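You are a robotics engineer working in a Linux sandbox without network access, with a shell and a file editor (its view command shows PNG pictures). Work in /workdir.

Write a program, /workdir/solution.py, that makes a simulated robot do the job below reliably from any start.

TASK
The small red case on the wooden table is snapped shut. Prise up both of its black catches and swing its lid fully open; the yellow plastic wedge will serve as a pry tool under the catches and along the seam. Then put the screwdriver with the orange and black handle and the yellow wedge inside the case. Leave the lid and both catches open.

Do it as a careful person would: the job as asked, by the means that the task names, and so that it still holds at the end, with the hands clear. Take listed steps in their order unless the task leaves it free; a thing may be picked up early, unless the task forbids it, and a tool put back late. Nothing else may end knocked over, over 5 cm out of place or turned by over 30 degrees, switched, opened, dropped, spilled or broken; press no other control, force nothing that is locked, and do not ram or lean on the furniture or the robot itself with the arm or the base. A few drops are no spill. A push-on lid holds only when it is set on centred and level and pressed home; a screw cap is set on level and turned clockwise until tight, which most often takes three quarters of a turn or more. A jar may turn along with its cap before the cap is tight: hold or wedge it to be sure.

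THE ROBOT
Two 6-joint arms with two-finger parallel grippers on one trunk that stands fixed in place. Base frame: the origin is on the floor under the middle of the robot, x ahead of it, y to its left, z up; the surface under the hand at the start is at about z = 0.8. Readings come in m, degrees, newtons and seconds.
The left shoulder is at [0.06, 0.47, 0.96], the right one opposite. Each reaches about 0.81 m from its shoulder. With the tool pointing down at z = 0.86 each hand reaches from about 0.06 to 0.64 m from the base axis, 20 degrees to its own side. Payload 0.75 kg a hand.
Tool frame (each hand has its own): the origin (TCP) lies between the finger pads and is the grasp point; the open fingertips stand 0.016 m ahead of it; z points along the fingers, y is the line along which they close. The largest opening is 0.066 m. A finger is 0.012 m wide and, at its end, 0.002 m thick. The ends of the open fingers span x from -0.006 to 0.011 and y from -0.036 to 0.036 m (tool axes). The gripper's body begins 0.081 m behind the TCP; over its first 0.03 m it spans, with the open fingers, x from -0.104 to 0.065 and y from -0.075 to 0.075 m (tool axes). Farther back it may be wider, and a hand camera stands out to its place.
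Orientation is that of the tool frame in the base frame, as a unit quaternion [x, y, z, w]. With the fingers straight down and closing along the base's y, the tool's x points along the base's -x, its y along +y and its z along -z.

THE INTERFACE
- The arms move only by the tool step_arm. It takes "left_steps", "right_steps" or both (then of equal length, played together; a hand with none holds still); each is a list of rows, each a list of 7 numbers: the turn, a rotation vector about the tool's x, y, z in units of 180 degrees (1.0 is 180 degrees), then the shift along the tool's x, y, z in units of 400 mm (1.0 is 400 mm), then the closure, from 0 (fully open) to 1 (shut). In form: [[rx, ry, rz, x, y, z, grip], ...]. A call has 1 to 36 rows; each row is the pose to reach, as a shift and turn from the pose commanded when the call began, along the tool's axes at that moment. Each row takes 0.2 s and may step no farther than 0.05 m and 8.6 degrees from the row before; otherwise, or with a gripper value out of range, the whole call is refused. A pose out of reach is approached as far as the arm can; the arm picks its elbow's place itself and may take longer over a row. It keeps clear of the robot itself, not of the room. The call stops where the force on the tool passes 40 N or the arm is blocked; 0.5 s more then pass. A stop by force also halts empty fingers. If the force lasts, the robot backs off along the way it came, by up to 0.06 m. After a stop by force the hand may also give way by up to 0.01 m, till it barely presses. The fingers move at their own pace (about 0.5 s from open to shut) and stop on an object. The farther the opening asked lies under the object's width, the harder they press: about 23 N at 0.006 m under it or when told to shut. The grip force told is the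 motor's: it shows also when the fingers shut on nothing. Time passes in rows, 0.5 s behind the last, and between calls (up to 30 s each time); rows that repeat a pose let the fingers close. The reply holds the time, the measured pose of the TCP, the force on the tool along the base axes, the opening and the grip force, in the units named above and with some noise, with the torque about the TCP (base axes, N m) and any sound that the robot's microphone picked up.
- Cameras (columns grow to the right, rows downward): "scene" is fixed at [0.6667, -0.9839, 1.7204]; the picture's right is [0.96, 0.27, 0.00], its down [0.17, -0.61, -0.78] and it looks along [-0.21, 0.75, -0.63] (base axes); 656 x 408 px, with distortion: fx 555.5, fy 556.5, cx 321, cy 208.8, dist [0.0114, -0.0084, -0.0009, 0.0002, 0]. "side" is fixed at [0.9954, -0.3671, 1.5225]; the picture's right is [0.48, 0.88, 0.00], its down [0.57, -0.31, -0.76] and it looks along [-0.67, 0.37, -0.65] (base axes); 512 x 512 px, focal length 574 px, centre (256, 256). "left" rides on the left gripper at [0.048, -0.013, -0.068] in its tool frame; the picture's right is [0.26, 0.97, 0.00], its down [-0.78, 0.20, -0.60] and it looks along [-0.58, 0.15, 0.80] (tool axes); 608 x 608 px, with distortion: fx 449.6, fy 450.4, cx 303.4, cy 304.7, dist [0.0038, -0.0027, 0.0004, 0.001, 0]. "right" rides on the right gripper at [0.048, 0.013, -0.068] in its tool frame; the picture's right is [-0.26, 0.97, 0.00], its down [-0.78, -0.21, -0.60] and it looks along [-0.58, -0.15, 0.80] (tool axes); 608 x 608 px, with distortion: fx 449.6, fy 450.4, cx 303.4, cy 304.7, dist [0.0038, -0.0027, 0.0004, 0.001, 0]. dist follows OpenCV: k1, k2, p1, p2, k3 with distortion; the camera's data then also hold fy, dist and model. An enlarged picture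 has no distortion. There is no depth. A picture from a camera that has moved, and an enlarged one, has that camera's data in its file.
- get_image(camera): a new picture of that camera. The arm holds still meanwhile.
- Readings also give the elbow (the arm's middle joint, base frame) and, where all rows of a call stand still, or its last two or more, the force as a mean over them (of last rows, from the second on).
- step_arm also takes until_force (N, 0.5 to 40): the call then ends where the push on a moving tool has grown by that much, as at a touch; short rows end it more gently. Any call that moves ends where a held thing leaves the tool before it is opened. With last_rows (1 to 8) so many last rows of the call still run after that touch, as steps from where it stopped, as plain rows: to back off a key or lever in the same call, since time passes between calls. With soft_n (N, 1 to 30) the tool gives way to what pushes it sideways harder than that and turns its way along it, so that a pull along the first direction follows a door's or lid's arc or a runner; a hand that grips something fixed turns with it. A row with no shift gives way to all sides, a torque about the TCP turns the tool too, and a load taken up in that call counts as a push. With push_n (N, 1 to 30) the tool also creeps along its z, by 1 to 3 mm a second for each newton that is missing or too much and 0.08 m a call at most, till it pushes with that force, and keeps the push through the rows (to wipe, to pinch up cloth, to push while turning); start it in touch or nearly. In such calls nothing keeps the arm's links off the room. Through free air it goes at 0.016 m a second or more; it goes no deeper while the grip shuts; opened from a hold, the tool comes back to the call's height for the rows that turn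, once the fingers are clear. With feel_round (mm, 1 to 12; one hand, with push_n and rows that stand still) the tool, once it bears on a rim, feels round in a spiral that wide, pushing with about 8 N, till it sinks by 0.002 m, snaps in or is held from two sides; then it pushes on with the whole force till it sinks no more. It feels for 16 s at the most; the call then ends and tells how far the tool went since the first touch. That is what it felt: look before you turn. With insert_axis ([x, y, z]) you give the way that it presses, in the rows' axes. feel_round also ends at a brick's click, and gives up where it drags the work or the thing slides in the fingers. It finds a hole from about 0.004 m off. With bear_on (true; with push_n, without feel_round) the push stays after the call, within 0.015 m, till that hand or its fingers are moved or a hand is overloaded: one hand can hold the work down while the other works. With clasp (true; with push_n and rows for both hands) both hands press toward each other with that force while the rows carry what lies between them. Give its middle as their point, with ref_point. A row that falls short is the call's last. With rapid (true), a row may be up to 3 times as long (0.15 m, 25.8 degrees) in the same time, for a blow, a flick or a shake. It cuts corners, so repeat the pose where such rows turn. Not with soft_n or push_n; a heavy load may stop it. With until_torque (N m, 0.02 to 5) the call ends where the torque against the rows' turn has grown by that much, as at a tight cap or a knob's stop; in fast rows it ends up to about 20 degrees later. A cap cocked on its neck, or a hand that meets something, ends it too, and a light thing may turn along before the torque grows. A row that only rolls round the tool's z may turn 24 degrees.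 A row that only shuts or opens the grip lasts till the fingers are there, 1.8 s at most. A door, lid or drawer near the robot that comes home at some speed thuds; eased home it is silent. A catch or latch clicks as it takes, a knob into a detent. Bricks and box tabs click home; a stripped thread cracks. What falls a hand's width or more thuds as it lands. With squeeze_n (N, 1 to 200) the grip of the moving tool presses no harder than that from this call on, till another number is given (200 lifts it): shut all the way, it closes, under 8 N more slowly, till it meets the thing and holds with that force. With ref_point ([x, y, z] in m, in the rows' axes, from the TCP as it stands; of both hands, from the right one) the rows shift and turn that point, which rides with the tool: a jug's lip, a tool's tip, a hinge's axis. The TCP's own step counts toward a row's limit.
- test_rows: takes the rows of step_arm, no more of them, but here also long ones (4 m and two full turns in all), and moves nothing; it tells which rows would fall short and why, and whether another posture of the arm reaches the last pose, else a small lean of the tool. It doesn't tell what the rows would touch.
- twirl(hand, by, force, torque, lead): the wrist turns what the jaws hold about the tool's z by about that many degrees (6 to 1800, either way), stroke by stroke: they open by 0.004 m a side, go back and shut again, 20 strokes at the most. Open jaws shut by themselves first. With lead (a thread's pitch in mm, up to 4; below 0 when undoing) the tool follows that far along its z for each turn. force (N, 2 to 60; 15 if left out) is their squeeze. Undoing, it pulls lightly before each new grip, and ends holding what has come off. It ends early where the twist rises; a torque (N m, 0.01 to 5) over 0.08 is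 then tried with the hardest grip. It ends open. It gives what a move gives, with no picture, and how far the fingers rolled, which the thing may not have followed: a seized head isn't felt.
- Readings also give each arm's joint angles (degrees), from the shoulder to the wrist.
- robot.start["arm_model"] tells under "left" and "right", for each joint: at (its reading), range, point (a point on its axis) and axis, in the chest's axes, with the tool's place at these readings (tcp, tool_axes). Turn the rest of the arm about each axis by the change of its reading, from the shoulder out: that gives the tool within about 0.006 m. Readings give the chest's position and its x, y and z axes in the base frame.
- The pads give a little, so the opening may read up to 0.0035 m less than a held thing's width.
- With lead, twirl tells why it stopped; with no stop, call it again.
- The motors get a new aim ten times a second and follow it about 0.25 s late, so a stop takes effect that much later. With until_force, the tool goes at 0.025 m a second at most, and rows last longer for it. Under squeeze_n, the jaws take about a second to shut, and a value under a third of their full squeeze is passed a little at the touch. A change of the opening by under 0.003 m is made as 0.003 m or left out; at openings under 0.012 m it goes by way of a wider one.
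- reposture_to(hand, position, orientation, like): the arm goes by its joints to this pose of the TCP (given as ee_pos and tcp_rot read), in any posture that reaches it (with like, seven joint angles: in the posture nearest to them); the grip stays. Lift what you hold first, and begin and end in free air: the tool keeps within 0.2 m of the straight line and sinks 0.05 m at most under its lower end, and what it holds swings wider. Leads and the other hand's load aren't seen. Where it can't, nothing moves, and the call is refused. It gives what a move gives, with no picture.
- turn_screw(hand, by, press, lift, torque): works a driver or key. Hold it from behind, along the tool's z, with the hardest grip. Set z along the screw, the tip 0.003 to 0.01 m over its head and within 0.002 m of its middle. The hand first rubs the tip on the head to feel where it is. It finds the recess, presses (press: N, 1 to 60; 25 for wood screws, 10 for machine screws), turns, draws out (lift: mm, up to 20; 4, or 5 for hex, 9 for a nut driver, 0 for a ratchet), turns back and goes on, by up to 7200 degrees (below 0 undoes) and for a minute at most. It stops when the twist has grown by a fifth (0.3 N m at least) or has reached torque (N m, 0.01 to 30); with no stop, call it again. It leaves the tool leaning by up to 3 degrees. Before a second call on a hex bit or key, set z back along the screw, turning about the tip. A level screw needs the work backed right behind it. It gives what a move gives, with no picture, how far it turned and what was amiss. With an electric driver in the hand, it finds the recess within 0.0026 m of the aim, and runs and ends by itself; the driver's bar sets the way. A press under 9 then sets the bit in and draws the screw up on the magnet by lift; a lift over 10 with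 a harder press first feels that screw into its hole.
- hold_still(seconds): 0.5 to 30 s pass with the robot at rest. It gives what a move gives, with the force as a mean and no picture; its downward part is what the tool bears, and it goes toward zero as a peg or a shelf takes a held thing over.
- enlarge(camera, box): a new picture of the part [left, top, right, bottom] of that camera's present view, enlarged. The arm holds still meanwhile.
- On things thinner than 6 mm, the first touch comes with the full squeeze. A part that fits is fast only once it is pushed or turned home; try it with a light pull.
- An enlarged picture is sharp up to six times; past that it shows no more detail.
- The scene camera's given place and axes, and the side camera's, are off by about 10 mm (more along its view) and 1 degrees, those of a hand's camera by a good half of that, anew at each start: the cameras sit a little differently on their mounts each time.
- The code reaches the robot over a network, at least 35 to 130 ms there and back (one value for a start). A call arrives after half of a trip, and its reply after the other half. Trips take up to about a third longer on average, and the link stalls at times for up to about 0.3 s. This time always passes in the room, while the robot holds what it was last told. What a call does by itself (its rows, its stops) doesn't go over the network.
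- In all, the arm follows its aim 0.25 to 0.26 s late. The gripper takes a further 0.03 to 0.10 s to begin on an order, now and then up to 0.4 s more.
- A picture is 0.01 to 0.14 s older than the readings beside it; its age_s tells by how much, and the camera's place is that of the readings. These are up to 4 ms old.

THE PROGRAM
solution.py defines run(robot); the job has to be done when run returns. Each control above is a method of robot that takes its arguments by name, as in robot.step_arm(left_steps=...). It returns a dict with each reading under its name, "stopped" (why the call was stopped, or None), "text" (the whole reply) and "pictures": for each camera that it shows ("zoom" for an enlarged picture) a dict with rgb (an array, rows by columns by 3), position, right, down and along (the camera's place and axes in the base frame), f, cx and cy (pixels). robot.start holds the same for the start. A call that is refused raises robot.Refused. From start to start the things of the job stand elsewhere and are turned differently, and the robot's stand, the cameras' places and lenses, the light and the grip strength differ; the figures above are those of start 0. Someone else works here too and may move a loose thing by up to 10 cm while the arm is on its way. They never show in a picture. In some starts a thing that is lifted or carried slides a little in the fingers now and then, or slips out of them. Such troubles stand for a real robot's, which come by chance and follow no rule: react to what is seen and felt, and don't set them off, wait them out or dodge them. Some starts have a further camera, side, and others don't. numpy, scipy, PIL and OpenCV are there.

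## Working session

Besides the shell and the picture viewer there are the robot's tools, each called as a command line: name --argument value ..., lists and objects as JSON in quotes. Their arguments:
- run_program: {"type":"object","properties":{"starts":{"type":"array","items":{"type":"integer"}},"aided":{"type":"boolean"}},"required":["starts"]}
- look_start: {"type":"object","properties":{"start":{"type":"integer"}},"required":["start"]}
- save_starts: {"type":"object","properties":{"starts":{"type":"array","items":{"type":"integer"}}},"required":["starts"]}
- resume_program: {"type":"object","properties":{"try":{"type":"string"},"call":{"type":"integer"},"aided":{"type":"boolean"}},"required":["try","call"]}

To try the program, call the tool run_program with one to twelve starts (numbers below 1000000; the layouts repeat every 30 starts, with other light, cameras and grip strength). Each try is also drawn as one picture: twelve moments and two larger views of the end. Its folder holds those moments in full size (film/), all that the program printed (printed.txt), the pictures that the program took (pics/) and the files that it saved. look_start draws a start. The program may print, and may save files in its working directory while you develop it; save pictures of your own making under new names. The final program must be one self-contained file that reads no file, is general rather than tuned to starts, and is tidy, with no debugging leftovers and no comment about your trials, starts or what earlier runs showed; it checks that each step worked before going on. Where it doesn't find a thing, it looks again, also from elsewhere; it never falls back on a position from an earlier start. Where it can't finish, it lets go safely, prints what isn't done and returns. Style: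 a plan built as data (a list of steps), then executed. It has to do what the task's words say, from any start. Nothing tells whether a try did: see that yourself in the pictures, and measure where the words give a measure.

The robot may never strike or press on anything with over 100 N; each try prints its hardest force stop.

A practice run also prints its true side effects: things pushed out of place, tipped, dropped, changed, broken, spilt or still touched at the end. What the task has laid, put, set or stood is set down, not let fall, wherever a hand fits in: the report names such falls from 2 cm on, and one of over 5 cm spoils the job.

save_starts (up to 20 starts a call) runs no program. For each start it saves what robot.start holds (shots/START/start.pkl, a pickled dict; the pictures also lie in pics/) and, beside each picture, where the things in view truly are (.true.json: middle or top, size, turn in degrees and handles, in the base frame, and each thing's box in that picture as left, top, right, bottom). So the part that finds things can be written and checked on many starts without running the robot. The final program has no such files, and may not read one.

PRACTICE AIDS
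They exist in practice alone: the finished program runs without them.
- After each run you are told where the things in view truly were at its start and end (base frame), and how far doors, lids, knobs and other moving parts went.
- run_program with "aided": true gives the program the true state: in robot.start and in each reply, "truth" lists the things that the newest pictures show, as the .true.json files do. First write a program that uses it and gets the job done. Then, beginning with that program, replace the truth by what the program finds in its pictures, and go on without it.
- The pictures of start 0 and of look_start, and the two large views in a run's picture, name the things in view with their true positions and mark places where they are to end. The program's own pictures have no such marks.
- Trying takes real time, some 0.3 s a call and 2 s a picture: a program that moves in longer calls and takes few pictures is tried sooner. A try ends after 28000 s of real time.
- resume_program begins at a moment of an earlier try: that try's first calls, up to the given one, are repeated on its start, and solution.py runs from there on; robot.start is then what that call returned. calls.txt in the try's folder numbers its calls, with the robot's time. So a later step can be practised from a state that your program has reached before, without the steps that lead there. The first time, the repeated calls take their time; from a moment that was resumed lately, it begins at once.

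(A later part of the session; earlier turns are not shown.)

```bash
cd /workdir; cat src/p3_shapes.py src/p4_vision.py
```

```text
# ---------------------------------------------------------------- shapes

# Colours as (red less green, green less blue), both over brightness.
WOOD, RED, ORANGE = (0.07, 0.08), (0.22, 0.02), (0.21, 0.11)
YELLOW, GREY = (0.02, 0.16), (0.0, 0.0)


class Solid:
    """A convex part of one colour, with sample points along its edges. Given in millimetres."""

    def __init__(self, corners, colour, spacing=4):
        hull = ConvexHull(np.array(corners, float) / 1000)
        self.corners, self.colour = hull.points[hull.vertices], colour
        self.planes = np.unique(hull.equations.round(7), axis=0)
        samples = []
        for face, others in enumerate(hull.neighbors):
            for k, other in enumerate(others):
                a, b = hull.points[np.delete(hull.simplices[face], k)]
                normals = hull.equations[[face, other], :3]
                if face < other and normals[0] @ normals[1] < 0.9999:
                    count = round(1000 * norm(b - a) / spacing)
                    samples += [(a + (b - a) * (i + 0.5) / count, unit(b - a), *normals)
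                                for i in range(count)]
        self.points, self.along, self.one_face, self.other_face = np.swapaxes(samples, 0, 1)

    def hit(self, origin, rays):
        """How far each ray goes until it meets the solid."""
        closing = rays @ self.planes[:, :3].T
        reach = -(self.planes[:, :3] @ origin + self.planes[:, 3]) / (closing + 1e-12)
        enter = np.where(closing < 0, reach, 0).max(axis=1)
        leave = np.where(closing >= 0, reach, np.inf).min(axis=1)
        return np.where(enter < leave, enter, np.inf)


def block(xs, ys, zs, colour, radius=0.0, spacing=4):
    """A box with rounded edges."""
    steps = 3 if radius > 3 else 1
    ball = unit(np.array([v for v in product(range(steps + 1), repeat=3) if sum(v) == steps]))
    low, high = np.sort([xs, ys, zs], axis=1).T
    corners = [np.where(np.array(signs) > 0, high, low) + radius * (v - 1) * signs
               for signs in product((-1, 1), repeat=3) for v in ball]
    return Solid(corners, colour, spacing)


def lathe(profile, colour):
    """A round part along x, from pairs of place and radius."""
    return Solid([(x, r * cos(a), r * sin(a)) for x, r in profile for a in range(0, 360, 20)], colour)


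def placed(solids, pose):
    return [(solid, pose) for solid in solids]


# The case's frame lies on the table under its middle, with x from the catches to the hinge.
HINGE = np.array([0.0997, 0.0, 0.043])
CATCH_PIVOT = np.array([-0.0993, 0.0, 0.022])
CATCH_Y = {"left": 0.0775, "right": -0.0775}
BASE = [block((-93.6, 93.6), (-124.8, 124.8), (0, 42), RED, 1.5, 8),
        block((-94.0, -93.6), (-52.8, 52.8), (9.5, 31.6), GREY),
        block((-49.4, 49.4), (124.8, 138.4), (20.4, 32.9), GREY, 1.5),
        block((-49.4, 49.4), (-124.8, -138.4), (20.4, 32.9), GREY, 1.5)]
LID = [block((-93.9, 93.9), (-125.1, 125.1), (43, 67.7), RED, 8.4, 8),
       block((-10.3, 13.3), (-42.1, 42.1), (67.7, 69.1), GREY),
       block((-105.6, -92), (-39.7, 39.7), (53.8, 60.4), RED, 1.5)]
CATCH = [block((-101.5, -96.6), (-17.9, 17.9), (19.5, 74.8), GREY, 0.8),
         block((-101.5, -84.4), (-17.9, 17.9), (71.8, 74.8), GREY, 0.8)]

# The wedge's frame lies under its tip, with x the way that the tip points.
WEDGE = [Solid([(x, y, z) for x, top in ((0, 1.5), (-80, 14)) for y in (-11, 11) for z in (0, top)],
               YELLOW, 2)]

# The screwdriver's frame lies in the middle of its handle, with x towards the tip.
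SCREWDRIVER = [lathe([(-46, 8), (-43, 13), (-36, 15.5), (-26, 16)], ORANGE),
               lathe([(-26, 16), (-8, 16), (12, 14), (32, 11)], GREY),
               lathe([(32, 11), (46, 12), (52, 11), (55, 7)], ORANGE),
               lathe([(55, 3), (158, 3)], GREY)]

FINGER = [(x, y, z) for z, xs, ys in ((0.017, (-0.005, 0.007), (0, 0.003)),
                                      (-0.04, (-0.018, 0.026), (0.003, 0.034)))
          for x in xs for y in ys]
FINGER_BALLS = [(0, 0.003, 0.009, 0.007), (-0.005, 0.008, -0.014, 0.015), (-0.01, 0.013, -0.048, 0.025)]
HAND_BALLS = [(-0.009, y, -0.088, 0.034) for y in (-0.052, -0.018, 0.018, 0.052)] + [
    (0.053, 0, -0.078, 0.022), (-0.08, 0, -0.117, 0.036), (-0.04, 0, -0.125, 0.025),
    (0, 0, -0.14, 0.038), (0, 0, -0.195, 0.042)]


def room_between(balls, others):
    distances = norm(balls[:, None, :3] - others[None, :, :3], axis=2)
    return (distances - balls[:, 3:] - others[:, 3]).min()


def room_from(balls, parts):
    """About how far the balls keep from the table and the placed solids."""
    room = balls[:, 2] - TABLE
    for solid, pose in parts:
        local = apply(inv(pose), balls[:, :3])
        nearest = np.clip(local, solid.corners.min(axis=0), solid.corners.max(axis=0))
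        room = np.minimum(room, norm(local - nearest, axis=1))
    return (room - balls[:, 3]).min()


def lid_pose(angle):
    return turn(Y, angle, HINGE)


def catch_pose(side, angle):
    return shift(0, CATCH_Y[side]) @ turn(-Y, angle, CATCH_PIVOT)


def case_parts(pose, angles):
    parts = placed(BASE, pose) + placed(LID, pose @ lid_pose(angles["lid"]))
    for side in CATCH_Y:
        parts += placed(CATCH, pose @ catch_pose(side, angles[side]))
    return parts


# ---------------------------------------------------------------- pictures

Fit = namedtuple("Fit", "x information found share")


class View:
    """A picture as colour measures, with the camera's pose and the pixels that are hidden."""

    def __init__(self, picture, camera=None):
        self.camera = camera
        self.lens = np.array([[picture["f"], 0, picture["cx"]],
                              [0, picture.get("fy", picture["f"]), picture["cy"]], [0, 0, 1]])
        axes = np.transpose([picture["right"], picture["down"], picture["along"]])
        self.given = self.pose = frame(Rotation.from_matrix(axes).as_matrix(), picture["position"])
        self.rgb = cv2.undistort(picture["rgb"], self.lens, np.array(picture.get("dist", [0.0] * 5)))
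        soft = cv2.GaussianBlur(self.rgb.astype(np.float32), (0, 0), 0.8)
        self.colour = -np.diff(soft, axis=2) / (soft.sum(axis=2, keepdims=True) + 30)
        self.light = soft.max(axis=2) / 255
        self.clear = np.ones(self.light.shape, np.float32)

    def pixels(self, points):
        seen = apply(inv(self.pose), points) @ self.lens.T
        return seen[..., :2] / np.maximum(seen[..., 2:], 1e-3)

    def rays(self, pixels):
        return np.c_[pixels, np.ones(len(pixels))] @ inv(self.lens).T @ self.pose[:3, :3].T

    @staticmethod
    def sample(image, pixels):
        return cv2.remap(image, pixels.astype(np.float32), None, cv2.INTER_LINEAR)

    def cover(self, shapes, spare):
        """The pixels of convex shapes, each given by its corners, and those near them."""
        mask = np.zeros(self.clear.shape, np.uint8)
        for corners in shapes:
            outline = cv2.convexHull(np.clip(self.pixels(corners), -9000, 9000).astype(np.int32))
            cv2.fillConvexPoly(mask, outline, 1)
            cv2.polylines(mask, [outline], True, 1, 2 * spare)
        return mask > 0

    def hide(self, parts, spare=8):
        self.clear[self.cover([apply(pose, solid.corners) for solid, pose in parts], spare)] = 0

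    def hide_fingers(self, tool, opening, spare):
        fingers = [apply(tool, (np.array(FINGER) + opening / 2 * Y) * [1, side, 1]) for side in (1, -1)]
        dull = (self.light < 0.3) | (self.colour.sum(axis=2) < 0.09)
        hidden = (self.cover(fingers, spare) & dull).astype(np.uint8)
        hidden = cv2.morphologyEx(hidden, cv2.MORPH_OPEN, np.ones((5, 5)))
        self.clear[cv2.dilate(hidden, np.ones((9, 9))) > 0] = 0

    def likeness(self, colour):
        """From 1 where the picture has this colour to -1 where it has not."""
        a, b = self.colour[..., 0], self.colour[..., 1]
        measure = {RED: a - b - 0.06, ORANGE: a - 0.135, YELLOW: b - 0.3 * a - 0.135,
                   GREY: np.minimum(0.11 - a - b, 0.4 * (0.5 - self.light))}[colour]
        return np.clip(measure / 0.04, -1, 1) * self.clear


class Outline:
    """Where a view should show the edges of some placed solids, and between which colours."""

    def __init__(self, view, parts):
        self.view, eye, rows = view, view.pose[:3, 3], []
        for index, (solid, pose) in enumerate(parts):
            sight = solid.points - apply(inv(pose), eye)
            rim = (sight * solid.one_face).sum(1) * (sight * solid.other_face).sum(1) < 0
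            out = np.cross(sight, solid.along)
            out *= np.sign((out * (solid.one_face + solid.other_face)).sum(1))[:, None]
            out = unit((out @ pose[:3, :3].T @ view.pose[:3, :3])[:, :2])
            rows.append(np.c_[np.full(len(out), index), solid.points, out][rim])
        rows = np.vstack(rows)
        self.owner, self.local, self.out = rows[:, 0].astype(int), rows[:, 1:4], rows[:, 4:]
        self.at = self.project(parts)
        self.keep(np.abs(self.at - view.lens[:2, 2]).max(axis=1) < 450)
        inner, outer, beyond = (self.first_met(parts, self.at + d * self.out) for d in (-1.5, 2, 4))
        colours = np.array([solid.colour for solid, _ in parts] + [WOOD])
        self.change = unit(colours[inner] - colours[outer])
        self.lowest = (colours[outer] * self.change).sum(axis=1, keepdims=True) - 0.02
        self.highest = (colours[inner] * self.change).sum(axis=1, keepdims=True) + 0.02
        same_beyond = (colours[outer] == colours[beyond]).all(axis=1)
        self.keep((inner == self.owner) & self.change.any(axis=1) & same_beyond)

    def keep(self, chosen):
        for name, values in vars(self).items():
            if isinstance(values, np.ndarray):
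                setattr(self, name, values[chosen])

    def project(self, parts):
        poses = np.array([pose for _, pose in parts])[self.owner]
        return self.view.pixels(np.einsum("nij,nj->ni", poses[:, :3, :3], self.local) + poses[:, :3, 3])

    def first_met(self, parts, pixels):
        eye, rays = self.view.pose[:3, 3], self.view.rays(pixels)
        depths = [solid.hit(apply(inv(pose), eye), rays @ pose[:3, :3]) for solid, pose in parts]
        return np.argmin(depths + [np.full(len(rays), 1e3)], axis=0)

    def contrast(self, pixels, width):
        """How much the colour changes in the expected way across the edges, were they there."""
        colour = cv2.GaussianBlur(self.view.colour, (0, 0), 0.6 * width)
        sides = [pixels + way * width * self.out[:, None] for way in (-1, 1)]
        inner, outer = (np.clip((View.sample(colour, side) * self.change[:, None]).sum(axis=2),
                                self.lowest, self.highest) for side in sides)
        seen = np.minimum(*(View.sample(self.view.clear, side) for side in sides)) > 0.99
        return (inner - outer) * seen, seen

    def snap(self, reach):
        """Finds each edge within so many pixels: where it is, how surely, and whether in sight."""
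        steps, width = np.arange(-reach, reach + 1.0), 1 + reach / 6
        contrast, seen = self.contrast(self.at[:, None] + steps[:, None] * self.out[:, None], width)
        best = (contrast * (1 - 0.4 * (steps / reach) ** 2)).argmax(axis=1)
        peak = contrast[np.arange(len(best)), best]
        mass = np.maximum(contrast - 0.6 * peak[:, None], 0)
        mass *= np.abs(steps - steps[best][:, None]) <= 2 * width
        offset = (mass * steps).sum(axis=1) / (mass.sum(axis=1) + 1e-9)
        seen = seen[:, reach - 2:reach + 3].all(axis=1)
        sure = np.clip((peak - 0.015) / 0.05, 0, 1) * seen * (np.abs(steps[best]) < reach)
        return self.at + offset[:, None] * self.out, sure, seen


def align(views, build, guess, spread, reaches=(18, 14, 9, 6, 4, 4), first=None):
    """Fits the values x for which the parts build(x) lie on the edges that the views show."""
    guess, spread = np.array(guess, float), np.array(spread, float)
    x = guess if first is None else first
    for reach in reaches:
        outlines = [Outline(view, build(x)) for view in views]
        outlines = [outline for outline in outlines if len(outline.at)]
        if not outlines:
            return Fit(x, np.zeros((len(x), len(x))), 0, 0.0)
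        found, sure, seen = (np.concatenate(v) for v in zip(*(o.snap(reach) for o in outlines)))
        out = np.concatenate([outline.out for outline in outlines])

        def misses(values):
            parts = build(values)
            return ((found - np.concatenate([o.project(parts) for o in outlines])) * out).sum(axis=1)

        miss = left = misses(x)
        slope = np.transpose([(miss - misses(x + d)) / d.sum() for d in np.diag(spread / 100)])
        for _ in range(4):
            weighted = slope.T * sure / (1 + (4 * left / reach) ** 2) / 8
            step = np.linalg.solve(weighted @ slope + np.diag(spread ** -2),
                                   weighted @ miss + (guess - x) / spread ** 2)
            left = miss - slope @ step
        x = x + step
    good = int(((sure > 0.3) & (np.abs(left) < 2)).sum())
    return Fit(x, weighted @ slope, good, good / max(seen.sum(), 1))


def rough_shift(view, parts, reach=90):
    """The turn of the camera, as a rotation vector, that lays the parts best onto the picture."""
    outline, centre = Outline(view, parts), view.lens[:2, 2]
    if not len(outline.at):
        return np.zeros(3)
    outline.keep(slice(None, None, len(outline.at) // 200 + 1))
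    turns = np.radians(np.linspace(-1, 1, 45) * np.degrees(reach / view.lens[0, 0]))
    turns = np.array(list(product(turns, turns, np.radians([-4, 0, 4]))))
    rays = np.c_[outline.at, np.ones(len(outline.at))] @ inv(view.lens).T
    moved = np.einsum("kij,nj->nki", Rotation.from_rotvec(turns).as_matrix(), rays)
    contrast, _ = outline.contrast(moved[..., :2] / moved[..., 2:] * np.diag(view.lens)[:2] + centre, 6)
    return turns[np.clip(contrast, -0.03, 0.08).sum(axis=0).argmax()]


def search(views, solids, height, yaws, cell=0.003, rim=0.012):
    """Matches a thing's top view against the table: the best score and its x, y and yaw."""
    xs, ys = np.arange(0.15, 0.8, cell), np.arange(-0.62, 0.5, cell)
    ground = np.stack(np.meshgrid(xs, ys, [TABLE + height], indexing="xy"), axis=-1)[:, :, 0]
    pixels = [view.pixels(ground) for view in views]
    seen = np.maximum(sum(View.sample(v.clear, p) for v, p in zip(views, pixels)), 1)
    maps = {colour: sum(View.sample(v.likeness(colour), p) for v, p in zip(views, pixels)) / seen
            for colour in {solid.colour for solid in solids}}
    half = int((max(norm(solid.corners[:, :2], axis=1).max() for solid in solids) + rim) / cell) + 2
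    around = cv2.getStructuringElement(cv2.MORPH_ELLIPSE, (2 * int(rim / cell) + 1,) * 2)
    best = (-np.inf, None)
    for yaw in yaws:
        score = 0
        for colour, likeness in maps.items():
            inside = np.zeros((2 * half + 1,) * 2, np.float32)
            for solid in solids:
                if solid.colour == colour:
                    corners = apply(turn(Z, yaw), solid.corners)[:, :2] / cell + half
                    cv2.fillConvexPoly(inside, cv2.convexHull(np.rint(corners).astype(np.int32)), 1)
            outside = cv2.dilate(inside, around) - inside
            pattern = inside / inside.sum() - outside / outside.sum()
            score = score + cv2.filter2D(likeness, -1, pattern, borderType=cv2.BORDER_CONSTANT)
        row, column = np.unravel_index(score.argmax(), score.shape)
        if score.max() / (2 * len(maps)) > best[0]:
            best = (score.max() / (2 * len(maps)), np.array([xs[column], ys[row], yaw]))
    return best
```

```bash
cd /workdir; cat src/p5_world.py src/p6_job.py
```

```text
# ---------------------------------------------------------------- what is known of the scene

class World:
    """Keeps the cameras' and arms' errors and the case's place in one Kalman filter."""

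    JOINT_ERRORS = [1.0, 1.0, 1.0, 2.5, 2.5, 2.5]
    HAND_MOUNT_ERRORS = [0.009, 0.009, 0.009, 0.004, 0.004, 0.009]
    FIXED_MOUNT_ERRORS = [0.017, 0.017, 0.017, 0.01, 0.01, 0.025]
    SIGHTING_ERRORS = np.array([0.002, 0.002, 0.002, 0.0005, 0.0005, 0.0007])

    def __init__(self, robot):
        self.robot = robot
        self.arms = {side: Arm(robot, side) for side in ("left", "right")}
        self.fixed = [name for name in robot.start["pictures"] if name not in self.arms]
        self.mounts = {side: inv(arm.pose) @ View(robot.start["pictures"][side]).pose
                       for side, arm in self.arms.items()}
        self.slots, errors = {}, [0.0] * 3
        for name in robot.start["pictures"]:
            self.slots[name] = np.arange(12) + len(errors)
            errors += (self.JOINT_ERRORS + self.HAND_MOUNT_ERRORS if name in self.arms
                       else [0.0] * 6 + self.FIXED_MOUNT_ERRORS)
        self.state, self.doubt = np.zeros(len(errors)), np.diag(errors) ** 2
        self.angles = {"lid": 0.0, "left": 0.0, "right": 0.0}

    @property
    def case(self):
        return on_table(*self.state[:3])

    def case_parts(self, **angles):
        return case_parts(self.case, {**self.angles, **angles})

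    def doubt_case(self, distance, angle):
        self.doubt[:3, :3] += np.diag([distance, distance, angle]) ** 2

    def mount(self, side):
        return self.mounts[side] @ from_vector(self.state[self.slots[side][6:]])

    def camera_pose(self, view, state):
        errors, pose = state[self.slots[view.camera]], view.given
        if view.camera in self.arms:
            chain, mount = self.arms[view.camera].chain, self.mounts[view.camera]
            pose = chain.pose(chain.joints(pose @ inv(mount)) + errors[:6]) @ mount
        return pose @ from_vector(errors[6:])

    def look(self, camera):
        view = View(self.robot.get_image(camera=camera)["pictures"][camera], camera)
        view.pose = self.camera_pose(view, self.state)
        if camera in self.arms:
            unsure = np.sqrt(np.diag(self.doubt)[self.slots[camera][9:]].mean())
            tool = view.pose @ inv(self.mount(camera))
            view.hide_fingers(tool, self.arms[camera].opening, int(12 + 6000 * unsure))
        return view

    def search_case(self, views):
        score, place = search(views, BASE[:1], 0.055, range(-40, 41, 10), cell=0.005, rim=0.03)
        if score > 0.3:
            self.state[:3] = place
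            self.doubt_case(0.03, 8)
        return score > 0.3

    def predict(self, view, state):
        """The case as the camera should see it, and how that changes with the state."""
        def seen(values):
            return inv(self.camera_pose(view, values)) @ on_table(*values[:3])

        here, slope = seen(state), np.zeros((6, len(state)))
        for i in np.r_[:3, self.slots[view.camera]]:
            slope[:, i] = to_vector(seen(state + 1e-4 * np.eye(len(state))[i]) @ inv(here)) / 1e-4
        return here, slope

    def sight_case(self, view):
        """Fits the case to a view and learns from it; returns whether it was found."""
        expected, slope = self.predict(view, self.state)
        spread = 2 * np.sqrt(np.diag(slope @ self.doubt @ slope.T)) + 4 * self.SIGHTING_ERRORS

        def build(x):
            return case_parts(view.pose @ from_vector(x) @ expected, self.angles)

        fit = align([view], build, np.zeros(6), spread)
        if fit.share < 0.75:
            first = np.r_[rough_shift(view, build(np.zeros(6))), 0, 0, 0]
            wide = align([view], build, first, np.maximum(spread, [0.08] * 3 + [0.02] * 3), first=first)
            fit = wide if wide.share > fit.share + 0.1 and wide.found > fit.found else fit
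        if fit.share < 0.5 or fit.found < 40:
            return False
        self.learn(view, from_vector(fit.x) @ expected, fit.information)
        view.pose = self.camera_pose(view, self.state)
        return True

    def learn(self, view, seen, information):
        noise = inv(information + np.eye(6)) + np.diag(self.SIGHTING_ERRORS ** 2)
        if view.camera in self.arms:
            joints = self.slots[view.camera][:6]
            self.doubt[joints, joints] += 0.03 ** 2
        expected, slope = self.predict(view, self.state)
        surprise = to_vector(seen @ inv(expected))
        if surprise @ np.linalg.solve(slope @ self.doubt @ slope.T + noise, surprise) > 40:
            self.doubt_case(0.03, 10)
        state = self.state
        for _ in range(3):
            expected, slope = self.predict(view, state)
            gain = self.doubt @ slope.T @ inv(slope @ self.doubt @ slope.T + noise)
            state = self.state + gain @ (to_vector(seen @ inv(expected)) + slope @ (state - self.state))
        self.state, self.doubt = state, self.doubt - gain @ slope @ self.doubt
        for side, arm in self.arms.items():
            arm.offsets = state[self.slots[side][:6]]


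# ---------------------------------------------------------------- the job

# Views for calibration: the tool's yaw, lean and its heading (both from the arm's bearing), distance.
CALIBRATION_VIEWS = [(-140, 45, 15, 0.28), (-70, 15, -35, 0.25), (0, -10, 0, 0.30),
                     (65, 25, 45, 0.30), (115, 35, -25, 0.24), (150, 55, 0, 0.30)]
FINGERTIP = 0.016
WEDGE_HOLD = leaning((-0.048, 0, FINGERTIP + 0.0005))   # the tool in the wedge's frame


class Job:
    def __init__(self, robot):
        self.world = World(robot)
        self.arms = self.world.arms
        self.left, self.right = self.arms["left"], self.arms["right"]
        self.held = {}

    def park(self, arm):
        arm.swing(leaning(arm.chain.shoulder + [0.3, 0, 0.13]))

    def viewpoint(self, arm, target, yaw, lean, towards, distance):
        """A pose from which the hand's camera sees the target, drawn in until it is within reach."""
        for pull in np.linspace(0, 1, 11):
            pose = leaning((0, 0, 0), yaw, lean + 15 * pull, towards)
            spot = apply(pose @ self.world.mount(arm.side), distance * unit(np.array([0, -0.15, 1])))
            inward = 0.06 * pull * unit((arm.chain.shoulder - target) * [1, 1, 0])
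            pose = shift(*(target - spot + inward)) @ pose
            if arm.margin(pose) > 3:
                return pose
        return None

    def survey(self):
        world = self.world
        views = [world.look(camera) for camera in world.slots]
        if not world.search_case(views):
            raise Trouble("the case is not in sight")
        for view in views:
            view.pose = world.camera_pose(view, world.state)
            world.sight_case(view)

    def calibrate(self, side):
        arm, world, found = self.arms[side], self.world, 0
        self.park(self.left if side == "right" else self.right)
        for yaw, lean, towards, distance in CALIBRATION_VIEWS:
            target = apply(world.case, [0, 0, 0.05])
            bearing = arm.bearing(target)
            pose = self.viewpoint(arm, target, bearing + yaw, lean, bearing + towards, distance)
            if pose is not None:
                arm.swing(pose)
                found += world.sight_case(world.look(side))
        if found < 4:
            raise Trouble(f"the {side} arm could not be calibrated")

    def fit_on_table(self, views, solids, place):
        return align(views, lambda x: placed(solids, on_table(*x)), place, [0.02, 0.02, 15])

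    def find_wedge(self):
        arm, world = self.right, self.world
        score, place = search([world.look(c) for c in world.fixed], WEDGE, 0.007, range(0, 180, 15))
        middle = apply(on_table(*place), [-0.04, 0, 0.005])
        bearing = arm.bearing(middle)
        across = bearing + (place[2] - bearing) % 180 - 90
        arm.swing(self.viewpoint(arm, middle, across, 0, bearing, 0.24))
        view = world.look("right")
        score, place = search([view], WEDGE, 0.007, range(0, 180, 10))
        turned = np.r_[apply(on_table(*place), [-0.08, 0, 0])[:2], place[2] + 180]
        fits = [self.fit_on_table([view], WEDGE, guess) for guess in (place, turned)]
        return max(fits, key=lambda fit: fit.share).x

    def take_wedge(self):
        arm, world = self.right, self.world
        place = self.find_wedge()
        arm.closure = 0.4
        arm.swing(shift(z=0.09) @ on_table(*place) @ WEDGE_HOLD)
        arm.line(shift(z=0.04) @ on_table(*place) @ WEDGE_HOLD)
        place = self.fit_on_table([world.look("right")], WEDGE, place).x
        grasp = on_table(*place) @ WEDGE_HOLD
        arm.line(shift(z=0.015) @ grasp, step=0.01)
        arm.settle(shift(z=0.015) @ grasp)
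        arm.line(grasp, step=0.005)
        world.look("right")
        arm.open_to(0)
        self.held["right"] = inv(arm.pose) @ on_table(*place)
        world.look("right")
        arm.line(shift(z=0.1) @ grasp)
        self.check_wedge()

    def check_wedge(self):
        view = self.world.look("right")
        tool, held = view.pose @ inv(self.world.mount("right")), self.held["right"]

        def slipped(x):
            return shift(*x[:3]) @ turn(Y, x[3], 0.012 * Z) @ turn(Z, x[4]) @ held

        fit = align([view], lambda x: placed(WEDGE, tool @ slipped(x)), np.zeros(5),
                    [0.005, 0.002, 0.002, 10, 2], reaches=(30, 24, 16, 9, 6, 4))
        self.held["right"] = slipped(fit.x)

    def tip_in_case(self):
        return (inv(self.world.case) @ self.right.pose @ self.held["right"])[:3, 3]

    def prying(self, side, x, z, tilt, roll, yaw=0.0):
        """The right tool's pose that has the wedge point at a catch, its tip's low corner at x, z."""
        corner = shift(x, CATCH_Y[side] - 0.011 * cos(roll), z) @ turn(Z, yaw) @ turn(X, roll)
        wedge = corner @ turn(Z, 180) @ turn(Y, tilt) @ shift(y=-0.011)
        return self.world.case @ wedge @ inv(self.held["right"])

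    def choose_pry(self, side):
        options = sorted(product((25, 30, 35), range(0, 50, 5), (0, 10, 20)),
                         key=lambda o: (o[0] - 25) + o[1] + 0.7 * o[2])
        for elbow in (55, 45, 35, 26):
            for option in options:
                q = self.right.joints(self.prying(side, -0.075, 0.07, *option))
                if q[2] > elbow and self.right.chain.margin(q) > 2:
                    return option
        raise Trouble(f"the {side} catch is out of reach")

    def choose_press(self, side, avoid):
        """A pose of the left hand with both fingertips on the lid, as near the catch's line as can be."""
        arm, parts = self.left, self.world.case_parts()
        options = product(np.linspace(-0.045, 0.075, 7), np.linspace(-0.1, 0.1, 11), (15, 28, 40),
                          range(-140, -20, 20), (0, 180))
        options = sorted(options, key=lambda o: abs(o[1] - CATCH_Y[side]) - 0.2 * o[0] + o[2] / 4000)
        for x, y, lean, towards, flip in options:
            tips = np.array([x, y]) + np.outer([1, -1], [sin(towards), -cos(towards)]) * 0.034
            if (np.abs(tips) > [0.082, 0.114]).any():
                continue
            pose = leaning((x, y, 0.069 + 0.006 * sin(lean)), towards + flip, lean, towards)
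            pose = self.world.case @ pose @ shift(z=-FINGERTIP)
            q = arm.joints(pose)
            if q[2] > 42 and arm.chain.margin(q) > 2:
                balls = arm.balls(pose, arm.WIDEST)
                if room_between(balls, avoid) > 0.015 and room_from(balls[6:], parts) > 0.008:
                    return pose
        raise Trouble("the left hand finds no place to hold the case down")


PLAN = [("survey",), ("calibrate", "left"), ("calibrate", "right"), ("take_wedge",)]
```

```bash
cd /workdir; cat dev/harness.py dev/load.py solution.py; cat dev/mont.py
```

```text
"""dev only: builds src/*.py, logs calls and fits, saves the job's state before each step for resuming."""
import sys,glob,pickle,os,time,importlib,traceback,json,copy
import numpy as np, cv2
sys.path.insert(0,'/workdir/dev')
np.set_printoptions(precision=3,suppress=True,linewidth=190)
def build():
    open('built.py','w').write(''.join(open(f).read() for f in sorted(glob.glob('/workdir/src/p*.py'))))
    sys.path.insert(0,os.getcwd()); sys.modules.pop('built',None); importlib.invalidate_caches(); return importlib.import_module('built')
class Proxy:
    def __init__(s,robot,n=0): s.robot=robot; s.start=robot.start; s.Refused=robot.Refused; s.n=n; s.truth={}; s.last=robot.start; s.note(robot.start); s.pics=[]
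    def note(s,r):
        t=r.get('truth') or []
        for x in (t if isinstance(t,list) else t['things']): s.truth[x['name']]=x
    def __getattr__(s,k):
        if k.startswith('__'): raise AttributeError(k)
        def call(**a):
            r=getattr(s.robot,k)(**a); s.n+=1; s.note(r)
            if 'time' in r and 'left_ee_pos' in r: s.last=r
            return r
        return call
def state(P):
    t=P.truth
    if not t: return ''
    g=lambda n:t.get(n,{}).get('now')
    c=t.get('bit case',{})
    return f"L{g('bit case left catch')} R{g('bit case right catch')} lid{g('bit case lid')} case{c.get('centre',[0]*3)[:2]} {c.get('yaw')}".replace('-0.0 ','0 ')
def drawfit(B,view,parts):
    im=view.rgb[:,:,::-1].copy(); m=(view.clear==0).astype(np.uint8); cv2.drawContours(im,cv2.findContours(m,cv2.RETR_LIST,cv2.CHAIN_APPROX_NONE)[0],-1,(255,80,0),1)
    o=B.Outline(view,parts)
    if len(o.at):
        f,sure,seen=o.snap(4); d=np.abs(((f-o.at)*o.out).sum(1))
        for u,w,r,s in zip(o.at,sure,d,seen):
            cv2.circle(im,tuple(int(v*16) for v in np.clip(u,-999,2000)),22,(0,255,0) if w>.3 and r<2 else (255,0,255) if s else (255,200,0),-1,cv2.LINE_AA,4)
    return im
def patch(B,P):
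    os.makedirs('fits',exist_ok=True); os.makedirs('views',exist_ok=True); cnt=[0]
    oa=B.align
    def align(views,build,guess,spread,**k):
        f=oa(views,build,guess,spread,**k); cnt[0]+=1; who=sys._getframe(1).f_code.co_name
        if not getattr(B,'QUIET',0):
            print(f'    fit#{cnt[0]} {who} {views[0].camera}@{P.n} found {f.found} share {f.share:.2f} x',f.x)
            cv2.imwrite(f'fits/{cnt[0]:03d}.jpg',drawfit(B,views[0],build(f.x)))
        return f
    B.align=align
    osr=B.search
    def search(views,solids,*a,**k):
        r=osr(views,solids,*a,**k); print('    search',[v.camera for v in views],len(solids),round(r[0],2),r[1]); return r
    B.search=search
    ol=B.World.learn
    def learn(self,view,seen,info):
        e,sl=self.predict(view,self.state); su=B.to_vector(seen@B.inv(e)); n=B.inv(info+np.eye(6))+np.diag(self.SIGHTING_ERRORS**2); a=np.array([-.05,0,.065])
        chi=su@np.linalg.solve(sl@self.doubt@sl.T+n,su); ol(self,view,seen,info)
        print('    learn innov',((B.apply(seen,a)-B.apply(e,a))*1000).round(1),np.degrees(su[:3]).round(1),'chi',round(chi),'case',self.state[:3].round(4))
    B.World.learn=learn
    olook=B.World.look
    def look(self,camera,*a,**k):
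        v=olook(self,camera,*a,**k); w=copy.copy(v); w.colour=w.light=None; w.clear=v.clear.astype(np.uint8); w.rgb=cv2.imencode('.png',v.rgb)[1]
        pickle.dump(dict(view=vars(w),truth=P.truth,state=self.state,angles=dict(self.angles),tools={h:a.pose for h,a in self.arms.items()},opening={h:a.opening for h,a in self.arms.items()},mount={h:self.mount(h) for h in self.arms}),open(f'views/{P.n:03d}_{camera}.pkl','wb'))
        return v
    B.World.look=look
    of=B.Arm.follow
    def follow(self,path,*a,**k):
        r=of(self,path,*a,**k); T=self.chain.pose(path[-1]+self.offsets); M=self.pose
        extra={x:v for x,v in P.last.items() if (x in('stopped','heard') or 'reach' in x or 'slip' in x) and v}
        print(f'  [{P.n}] t{P.last["time"]:.0f} {self.side[0]} n{len(path)} to',T[:3,3],'err',((M[:3,3]-T[:3,3])*1000).round(1),'dq',(self.q-path[-1]).round(1),'F',self.force.round(),f'op{self.opening*1000:.1f}',state(P),extra or '')
        if getattr(B,'LAGS',0): print('       q',self.q.round(),'effort',self.effort.round(1),'aim-likely',(self.chain.joints(self.aim)-self.likely_aim()).round(1),'fr',self.friction[:,:3].round(1).ravel())
        return r
    B.Arm.follow=follow
def save(job,P,name):
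    j=copy.deepcopy(job,{id(P):None}); pickle.dump((j,P.n),open(f'state_{name}.pkl','wb'))
def run(robot,resume=None,plan=None,flags={}):
    out=open('out.txt','w',buffering=1); keep=sys.stdout; sys.stdout=out; t0=time.time()
    try:
        B=build(); vars(B).update(flags); P=Proxy(robot); patch(B,P); first=0
        if resume:
            job,P.n=pickle.load(open(f'/workdir/runs/{resume[0]}/state_{resume[1]}.pkl','rb')); first=resume[1] if isinstance(resume[1],int) else 0
            job.world.robot=P
            for a in job.arms.values(): a.robot=P
        else: job=B.Job(P)
        B.PROXY=P; B.SAVE=lambda name:(save(job,P,name),print(f'== saved {name} at call {P.n}'))
        steps=list(enumerate(B.PLAN))[first:]
        if plan is not None: steps=[(first+i,s) for i,s in enumerate(plan)]
        for i,step in steps:
            save(job,P,i); print(f'== step {i} {step if not callable(step) else step.__name__} at call {P.n}, real {time.time()-t0:.0f}s')
            step(job,B,P) if callable(step) else getattr(job,step[0])(*step[1:])
        save(job,P,i+1); print(f'== end {i+1} at call {P.n}, real {time.time()-t0:.0f}s')
    except Exception: traceback.print_exc(file=out); print(traceback.format_exc()[-300:],file=keep)
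    finally: sys.stdout=keep
import glob,pickle,json,time,sys
exec(compile(''.join(open(f).read() for f in sorted(glob.glob('/workdir/src/p*.py'))),'/workdir/dev/built.py','exec'))
open('/workdir/dev/built.py','w').write(''.join(open(f).read() for f in sorted(glob.glob('/workdir/src/p*.py'))))
np.set_printoptions(precision=3,suppress=True,linewidth=170)
def readpose(r,h): return frame(Rotation.from_quat(r[h+'_tcp_rot']).as_matrix(),r[h+'_ee_pos'])
def drawfit(view,parts,im=None):
    if im is None:
        im=view.rgb[:,:,::-1].copy(); im[view.clear==0]=im[view.clear==0]//2+np.array([60,0,0],np.uint8)
    o=Outline(view,parts)
    if len(o.at):
        f,sure,seen=o.snap(4); d=np.abs(((f-o.at)*o.out).sum(1))
        for u,w,r,s in zip(o.at,sure,d,seen):
            cv2.circle(im,tuple(int(v*16) for v in np.clip(u,-999,2000)),20,(0,255,0) if w>.3 and r<2 else (255,0,255) if s else (255,200,0),-1,cv2.LINE_AA,4)
    return im
def montage(ims,cols,size,out='/workdir/dev/a.png'):
    R=[]
    for im in ims:
        h,w=im.shape[:2]; s=size/max(h,w); im=cv2.resize(im,(int(w*s),int(h*s)),interpolation=cv2.INTER_AREA if s<1 else cv2.INTER_CUBIC)
        R.append(cv2.copyMakeBorder(im,0,size-im.shape[0],0,size-im.shape[1],0))
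    while len(R)%cols: R.append(R[0]*0)
    cv2.imwrite(out,np.vstack([np.hstack(R[i:i+cols]) for i in range(0,len(R),cols)]))
def getview(f):
    d=pickle.load(open(f,'rb')); w=d['view']; rgb=cv2.imdecode(w['rgb'],1); K=w['lens']; T=w['pose']
    v=View(dict(rgb=rgb,f=K[0,0],fy=K[1,1],cx=K[0,2],cy=K[1,2],right=T[:3,0],down=T[:3,1],along=T[:3,2],position=T[:3,3]),w['camera']); v.given=w['given']; v.clear=w['clear'].astype(np.float32); v.d=d; return v
import sys; sys.path.insert(0,'/workdir/dev')
import harness, pickle, numpy as np
def ready(job,B,P,side):
    R,L,W=job.right,job.left,job.world; sh=B.shift
    o=job.o=job.choose_pry(side); T=job.prying(side,-.075,.07,*o); print(o)
    hover=job.prying(side,-.06,.095,*o)
    R.swing(sh(z=.06)@hover); R.line(hover); W.sight_case(W.look('right')); job.check_wedge()
    avoid=np.vstack([R.balls(p,.022) for p in (T,hover,sh(-.03,.02,0)@T)])
    press=job.press=job.choose_press(side,avoid); print('press',B.inv(W.case)@press@sh(z=.016))
    L.swing(sh(0,.04,.07)@press); L.line(sh(z=.015)@press); L.settle(sh(z=.015)@press); L.line(sh(z=-.002)@press,step=.005)
    at=L.pose
    for f in(8,15,22): L.line(at,push=(np.array([0,0,-f]),.016*B.Z),rest=3); W.look('side')
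def pry(job,B,P,side):
    R,L,W=job.right,job.left,job.world; sh=B.shift; o=job.o
    W.sight_case(W.look('right'))
    tip=job.held['right'][:3,3]; axis=(job.prying(side,0,0,*o)@job.held['right'])[:3,0]
    R.line(job.prying(side,-.07,.075,*o),step=.008); R.settle(job.prying(side,-.07,.075,*o)); print('tip',job.tip_in_case()*1000); W.look('right')
    R.line(job.prying(side,-.078,.068,*o),job.prying(side,-.087,.0675,*o),step=.004,push=(2*axis,tip)); print('tip',job.tip_in_case()*1000); W.look('right')
    for f in(5,8,11,14,17,20,23,26):
        ok=R.line(job.prying(side,-.088,.0675,*o),push=(f*axis,tip),rest=3); print(f,'tip',job.tip_in_case()*1000,'left',L.pose[:3,3],P.last['left_wrist_force']); W.look('right')
        if not ok or job.tip_in_case()[0]<-.1: break
    job.check_wedge(); W.look('side')
def run(robot): harness.run(robot,plan=[("survey",), ("calibrate", "left"), ("calibrate", "right"), ("take_wedge",),lambda *a:ready(*a,'right'),lambda *a:pry(*a,'right')],flags=dict(LAGS=1))
import sys, cv2, numpy as np
# usage: mont.py out cols size files...
out,cols,size=sys.argv[1],int(sys.argv[2]),int(sys.argv[3])
ims=[]
for f in sys.argv[4:]:
    im=cv2.imread(f); h,w=im.shape[:2]; s=size/max(h,w); im=cv2.resize(im,(int(w*s),int(h*s)),interpolation=cv2.INTER_AREA if s<1 else cv2.INTER_CUBIC)
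    cv2.putText(im,f.split('/')[-1][:-4],(4,14),0,0.5,(0,255,0),1)
    ims.append(im)
H=max(i.shape[0] for i in ims); W=max(i.shape[1] for i in ims)
ims=[cv2.copyMakeBorder(i,0,H-i.shape[0],0,W-i.shape[1],0) for i in ims]
while len(ims)%cols: ims.append(np.zeros_like(ims[0]))
cv2.imwrite(out,np.vstack([np.hstack(ims[i:i+cols]) for i in range(0,len(ims),cols)]))
```

```bash
cd /workdir; sed -n '/== step 4/,$p' runs/013_start6/out.txt | cut -c1-260; ls runs/013_start6 runs/013_start6/views | head -80
```

```text
== step 4 <lambda> at call 46, real 135s
(25, 0, 0)
  [48] t111 r n34 to [ 0.445 -0.069  0.99 ] err [ 0.3 -1.3  1.7] dq [-0.1 -0.3  0.1  0.1  0.  -0.2] F [ -8. -11.  -1.] op20.9 L0 R0 lid0 case[0.47, 0.008] -90.0 
       q [  53.   30.   65.  -21.   71. -124.] effort [ 0.2  1.9 -0.9 -0.1 -0.2 -0.1] aim-likely [ 0.1  0.2 -0.2 -0.   0.1  0.1] fr [ 0.3  2.   1.4 -0.2 -3.3 -2. ]
  [49] t113 r n4 to [ 0.445 -0.069  0.93 ] err [-0.6  0.2  1. ] dq [ 0.1 -0.1  0.  -0.2  0.1  0.3] F [3. 3. 6.] op20.9 L0 R0 lid0 case[0.47, 0.008] -90.0 
       q [  53.   32.   73.  -23.   62. -120.] effort [ 0.3  2.2  1.8 -0.1 -0.4 -0. ] aim-likely [-0.1 -0.  -0.   0.1 -0.1 -0. ] fr [ 0.3  2.1  1.5 -0.2 -3.3 -2. ]
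    fit#21 sight_case right@50 found 71 share 0.90 x [ 0.     0.004  0.002  0.    -0.     0.   ]
    learn innov [ 0.5 -0.5  0.7] [0.  0.2 0.1] chi 1 case [ 0.468  0.008 -0.089]
    fit#22 check_wedge right@51 found 69 share 0.91 x [-0.003 -0.001  0.002  1.001 -0.012]
press [[-0.133 -0.985 -0.112  0.015]
 [-0.754  0.174 -0.633 -0.04 ]
 [ 0.643 -0.    -0.766  0.073]
 [ 0.     0.     0.     1.   ]]
  [52] t118 l n16 to [0.485 0.018 0.955] err [ 1.3 -0.9  0.5] dq [ 0.   0.1 -0.3 -0.1 -0.3  0.3] F [-21.  16.  -3.] op66.1 L0 R0 lid0 case[0.47, 0.008] -90.0 
       q [ 36.  45.  49.  37.  70. 104.] effort [ 0.5  2.3 -1.4  0.1  0.3  0.1] aim-likely [-0.1 -0.2  0.2  0.1 -0.1 -0.3] fr [ 0.3  2.   1.5 -0.3 -2.9 -1.9]
  [53] t120 l n4 to [ 0.485 -0.022  0.9  ] err [1.8 0.3 0.8] dq [-0.1 -0.2  0.4  0.1 -0.6 -0.2] F [-22.  18.  -0.] op66.1 L0 R0 lid0 case[0.47, 0.008] -90.0 
       q [ 39.  55.  42.  37.  66. 105.] effort [ 0.2  2.4 -1.1 -0.1 -0.2 -0. ] aim-likely [ 0.2  0.  -0.5 -0.1  0.5  0.4] fr [ 0.3  2.   1.5 -0.3 -2.9 -1.9]
  [54] t121 l n1 to [ 0.485 -0.022  0.9  ] err [1.1 0.6 0.6] dq [-0.1 -0.  -0.1  0.  -0.  -0.1] F [-22.  17.  -1.] op66.1 L0 R0 lid0 case[0.47, 0.008] -90.0 
       q [ 39.  55.  41.  37.  66. 105.] effort [-0.2  2.2 -1.1 -0.1 -0.1 -0. ] aim-likely [ 0.3 -0.1 -0.1 -0.1  0.3  0.3] fr [ 0.3  2.   1.5 -0.3 -2.9 -1.9]
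  [55] t122 l n1 to [ 0.485 -0.022  0.9  ] err [ 0.1  0.7 -1.2] dq [-0.  -0.2  0.6  0.  -0.4 -0.1] F [0. 1. 3.] op66.1 L0 R0 lid0 case[0.47, 0.008] -90.0 
       q [ 39.  55.  42.  37.  66. 105.] effort [ 0.5  1.8  0.8  0.1 -0.1  0. ] aim-likely [-0.   0.3 -0.8 -0.2  0.6  0.1] fr [ 0.3  2.   1.5 -0.3 -2.9 -1.9]
  [56] t124 l n1 to [ 0.485 -0.022  0.9  ] err [ 0.8 -0.2  1.3] dq [-0.1  0.1 -0.3  0.2  0.1  0.1] F [-23.  19.  -1.] op66.1 L0 R0 lid0 case[0.47, 0.008] -90.0 
       q [ 39.  55.  41.  37.  67. 105.] effort [ 0.2  2.4 -1.  -0.1  0.4  0. ] aim-likely [ 0.1 -0.3  0.1 -0.2 -0.1 -0. ] fr [ 0.3  2.   1.5 -0.3 -2.9 -1.9]
  [57] t125 l n4 to [ 0.485 -0.022  0.883] err [ 0.6 -0.2  2. ] dq [-0.1 -0.3  0.3  0.3 -0.3 -0.2] F [ 5. -3.  5.] op66.1 L0 R0 lid0 case[0.47, 0.008] -90.0 
       q [ 39.  55.  43.  38.  64. 103.] effort [ 0.3  2.4  1.6  0.1 -0.4  0.1] aim-likely [ 0.1  0.1 -0.3 -0.3  0.3 -0.1] fr [ 0.3  2.   1.5 -0.3 -2.9 -1.9]
  [58] t127 l n1 to [ 0.486 -0.022  0.885] err [-0.   0.5 -3.4] dq [-0.   0.4 -0.2 -0.2  0.2  0.1] F [-18.  16.  13.] op65.9 L0 R0 lid0 case[0.47, 0.008] -90.0 
       q [ 39.  56.  43.  38.  64. 104.] effort [ 1.1  9.7  3.2 -0.1  0.7 -0. ] aim-likely [-0.3 -1.5  0.3 -0.8 -0.3  0. ] fr [ 0.3  2.   1.5 -0.3 -2.9 -1.9]
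  [60] t128 l n1 to [ 0.486 -0.022  0.885] err [-0.   0.6 -3.4] dq [-0.   0.4 -0.2 -0.2  0.2  0.1] F [ 16. -11.  18.] op65.9 L0 R0 lid0 case[0.47, 0.008] -90.0 
       q [ 39.  56.  43.  38.  64. 103.] effort [ 0.5  8.9  6.1 -0.3 -0.4 -0.1] aim-likely [-0.  -1.2  0.4 -1.2  0.2 -0. ] fr [ 0.3  2.   1.5 -0.3 -2.9 -1.9]
  [62] t130 l n1 to [ 0.486 -0.022  0.885] err [-0.1  0.6 -3.3] dq [-0.1  0.3  0.1  0.1 -0.  -0.1] F [ 22. -15.  29.] op65.9 L0 R0 lid0 case[0.47, 0.008] -90.0 {'stopped': 'stopped in row 3 (left hand): the force on the tool passed its limit at 40 N (the readi
       q [ 39.  56.  44.  38.  64. 103.] effort [ 1.5 15.2 10.3  0.1  0.5  0. ] aim-likely [-0. -0.  0.  0. -0. -0.] fr [ 0.3  2.   1.5 -0.3 -2.9 -1.9]
== step 5 <lambda> at call 63, real 181s
    fit#23 sight_case right@64 found 73 share 0.91 x [ 0.001  0.002  0.002 -0.    -0.     0.   ]
    learn innov [ 0.1 -0.5  0.2] [0.  0.1 0.1] chi 1 case [ 0.468  0.008 -0.087]
  [65] t132 r n3 to [ 0.436 -0.07   0.913] err [ 0.1 -0.9  0.5] dq [-0.1 -0.1  0.1  0.  -0.  -0.1] F [5. 7. 4.] op20.9 L0 R0 lid0 case[0.47, 0.008] -90.0 
       q [  53.   32.   75.  -22.   60. -119.] effort [ 0.1  0.3  1.5  0.1 -0.4  0. ] aim-likely [ 0.1  0.4 -0.  -0.  -0.   0. ] fr [ 0.3  2.1  1.5 -0.2 -3.3 -2. ]
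tip [-69.989 -78.345  75.494]
  [67] t134 r n6 to [ 0.419 -0.07   0.905] err [-0.9  0.5 -4. ] dq [ 0.1  0.5 -0.1  0.2  0.1  0.1] F [15. 19. -3.] op20.9 L0 R0.1 lid0 case[0.47, 0.008] -90.0 
       q [  55.   31.   79.  -23.   58. -116.] effort [ 0.9 -4.7  1.5 -0.  -0.3 -0. ] aim-likely [-0.   0.3  0.3  0.1 -0.1  0.2] fr [ 0.3  2.1  1.5 -0.2 -3.3 -2. ]
tip [-88.24  -77.13   63.702]
  [69] t135 r n1 to [ 0.418 -0.07   0.905] err [-3.9  0.9 -4.1] dq [ 0.4  0.2  0.4  0.1 -0.   0.5] F [15. 17. -1.] op20.9 L0 R0.1 lid0 case[0.467, 0.007] -91.0 
       q [  56.   31.   80.  -23.   58. -115.] effort [ 1.5 -3.6  1.8 -0.  -0.3 -0. ] aim-likely [-0.2  0.4 -0.1  0.7  0.2 -0.3] fr [ 0.3  2.1  1.5 -0.2 -3.3 -2. ]
5 tip [-92.234 -76.732  63.6  ] left [ 0.486 -0.021  0.882] [-4.6, 4.6, -0.4]
  [71] t137 r n1 to [ 0.418 -0.07   0.905] err [-7.7  2.5 -4.3] dq [0.6 0.1 0.3 1.  0.3 0. ] F [ 3. -2. -5.] op20.9 L0 R0.1 lid0 case[0.464, 0.007] -92.0 
       q [  56.   31.   80.  -22.   58. -116.] effort [ 1.4 -2.4 -1.3  0.1  0.1  0. ] aim-likely [-0.1  0.3  0.1  0.2  0.1 -0.2] fr [ 0.3  2.1  1.5 -0.2 -3.3 -2. ]
8 tip [-96.585 -75.127  63.939] left [ 0.486 -0.021  0.882] [-4.6, 2.9, -0.1]
  [73] t138 r n1 to [ 0.418 -0.07   0.905] err [-9.9  4.1 -4.4] dq [ 0.8  0.1  0.3  1.2  0.3 -0.1] F [ 2. -2. -2.] op20.9 L0 R0.1 lid0 case[0.462, 0.008] -92.0 
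       q [  56.   31.   80.  -22.   58. -116.] effort [ 1.4 -1.4 -0.8  0.2 -0.2  0.1] aim-likely [ 0.1  0.3  0.2  0.3  0.1 -0.3] fr [ 0.3  2.1  1.5 -0.2 -3.3 -2. ]
11 tip [-98.885 -73.657  63.931] left [ 0.486 -0.021  0.882] [-3.4, 3.4, -0.3]
  [75] t140 r n1 to [ 0.418 -0.07   0.905] err [-12.5   5.4  -4.4] dq [1.1 0.2 0.2 1.4 0.7 0.1] F [-0. -7. -1.] op20.9 L0 R0.1 lid0 case[0.46, 0.008] -93.0 
       q [  56.   31.   80.  -22.   59. -116.] effort [ 1.7  0.6 -0.5  0.2  0.4  0.1] aim-likely [ 0.1 -0.   0.5  0.7 -0.4 -0.3] fr [ 0.3  2.1  1.5 -0.2 -3.3 -2. ]
14 tip [-101.54   -72.424   64.082] left [ 0.486 -0.021  0.882] [-3.3, 2.9, -0.8]
    fit#24 check_wedge right@77 found 54 share 0.89 x [-0.    -0.     0.001  2.249  1.121]
== end 6 at call 78, real 207s
runs/013_start6:
__pycache__
built.py
calls.txt
film
film.png
fits
out.txt
pics
printed.txt
solution.py
state_0.pkl
state_1.pkl
state_2.pkl
state_3.pkl
state_4.pkl
state_5.pkl
state_6.pkl
views

runs/013_start6/views:
001_scene.pkl
002_right.pkl
003_left.pkl
004_side.pkl
007_left.pkl
009_left.pkl
011_left.pkl
013_left.pkl
015_left.pkl
017_left.pkl
020_right.pkl
022_right.pkl
024_right.pkl
026_right.pkl
028_right.pkl
031_right.pkl
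032_scene.pkl
033_side.pkl
036_right.pkl
039_right.pkl
042_right.pkl
044_right.pkl
046_right.pkl
050_right.pkl
051_right.pkl
059_side.pkl
061_side.pkl
063_side.pkl
064_right.pkl
066_right.pkl
068_right.pkl
070_right.pkl
072_right.pkl
074_right.pkl
076_right.pkl
077_right.pkl
078_side.pkl
```

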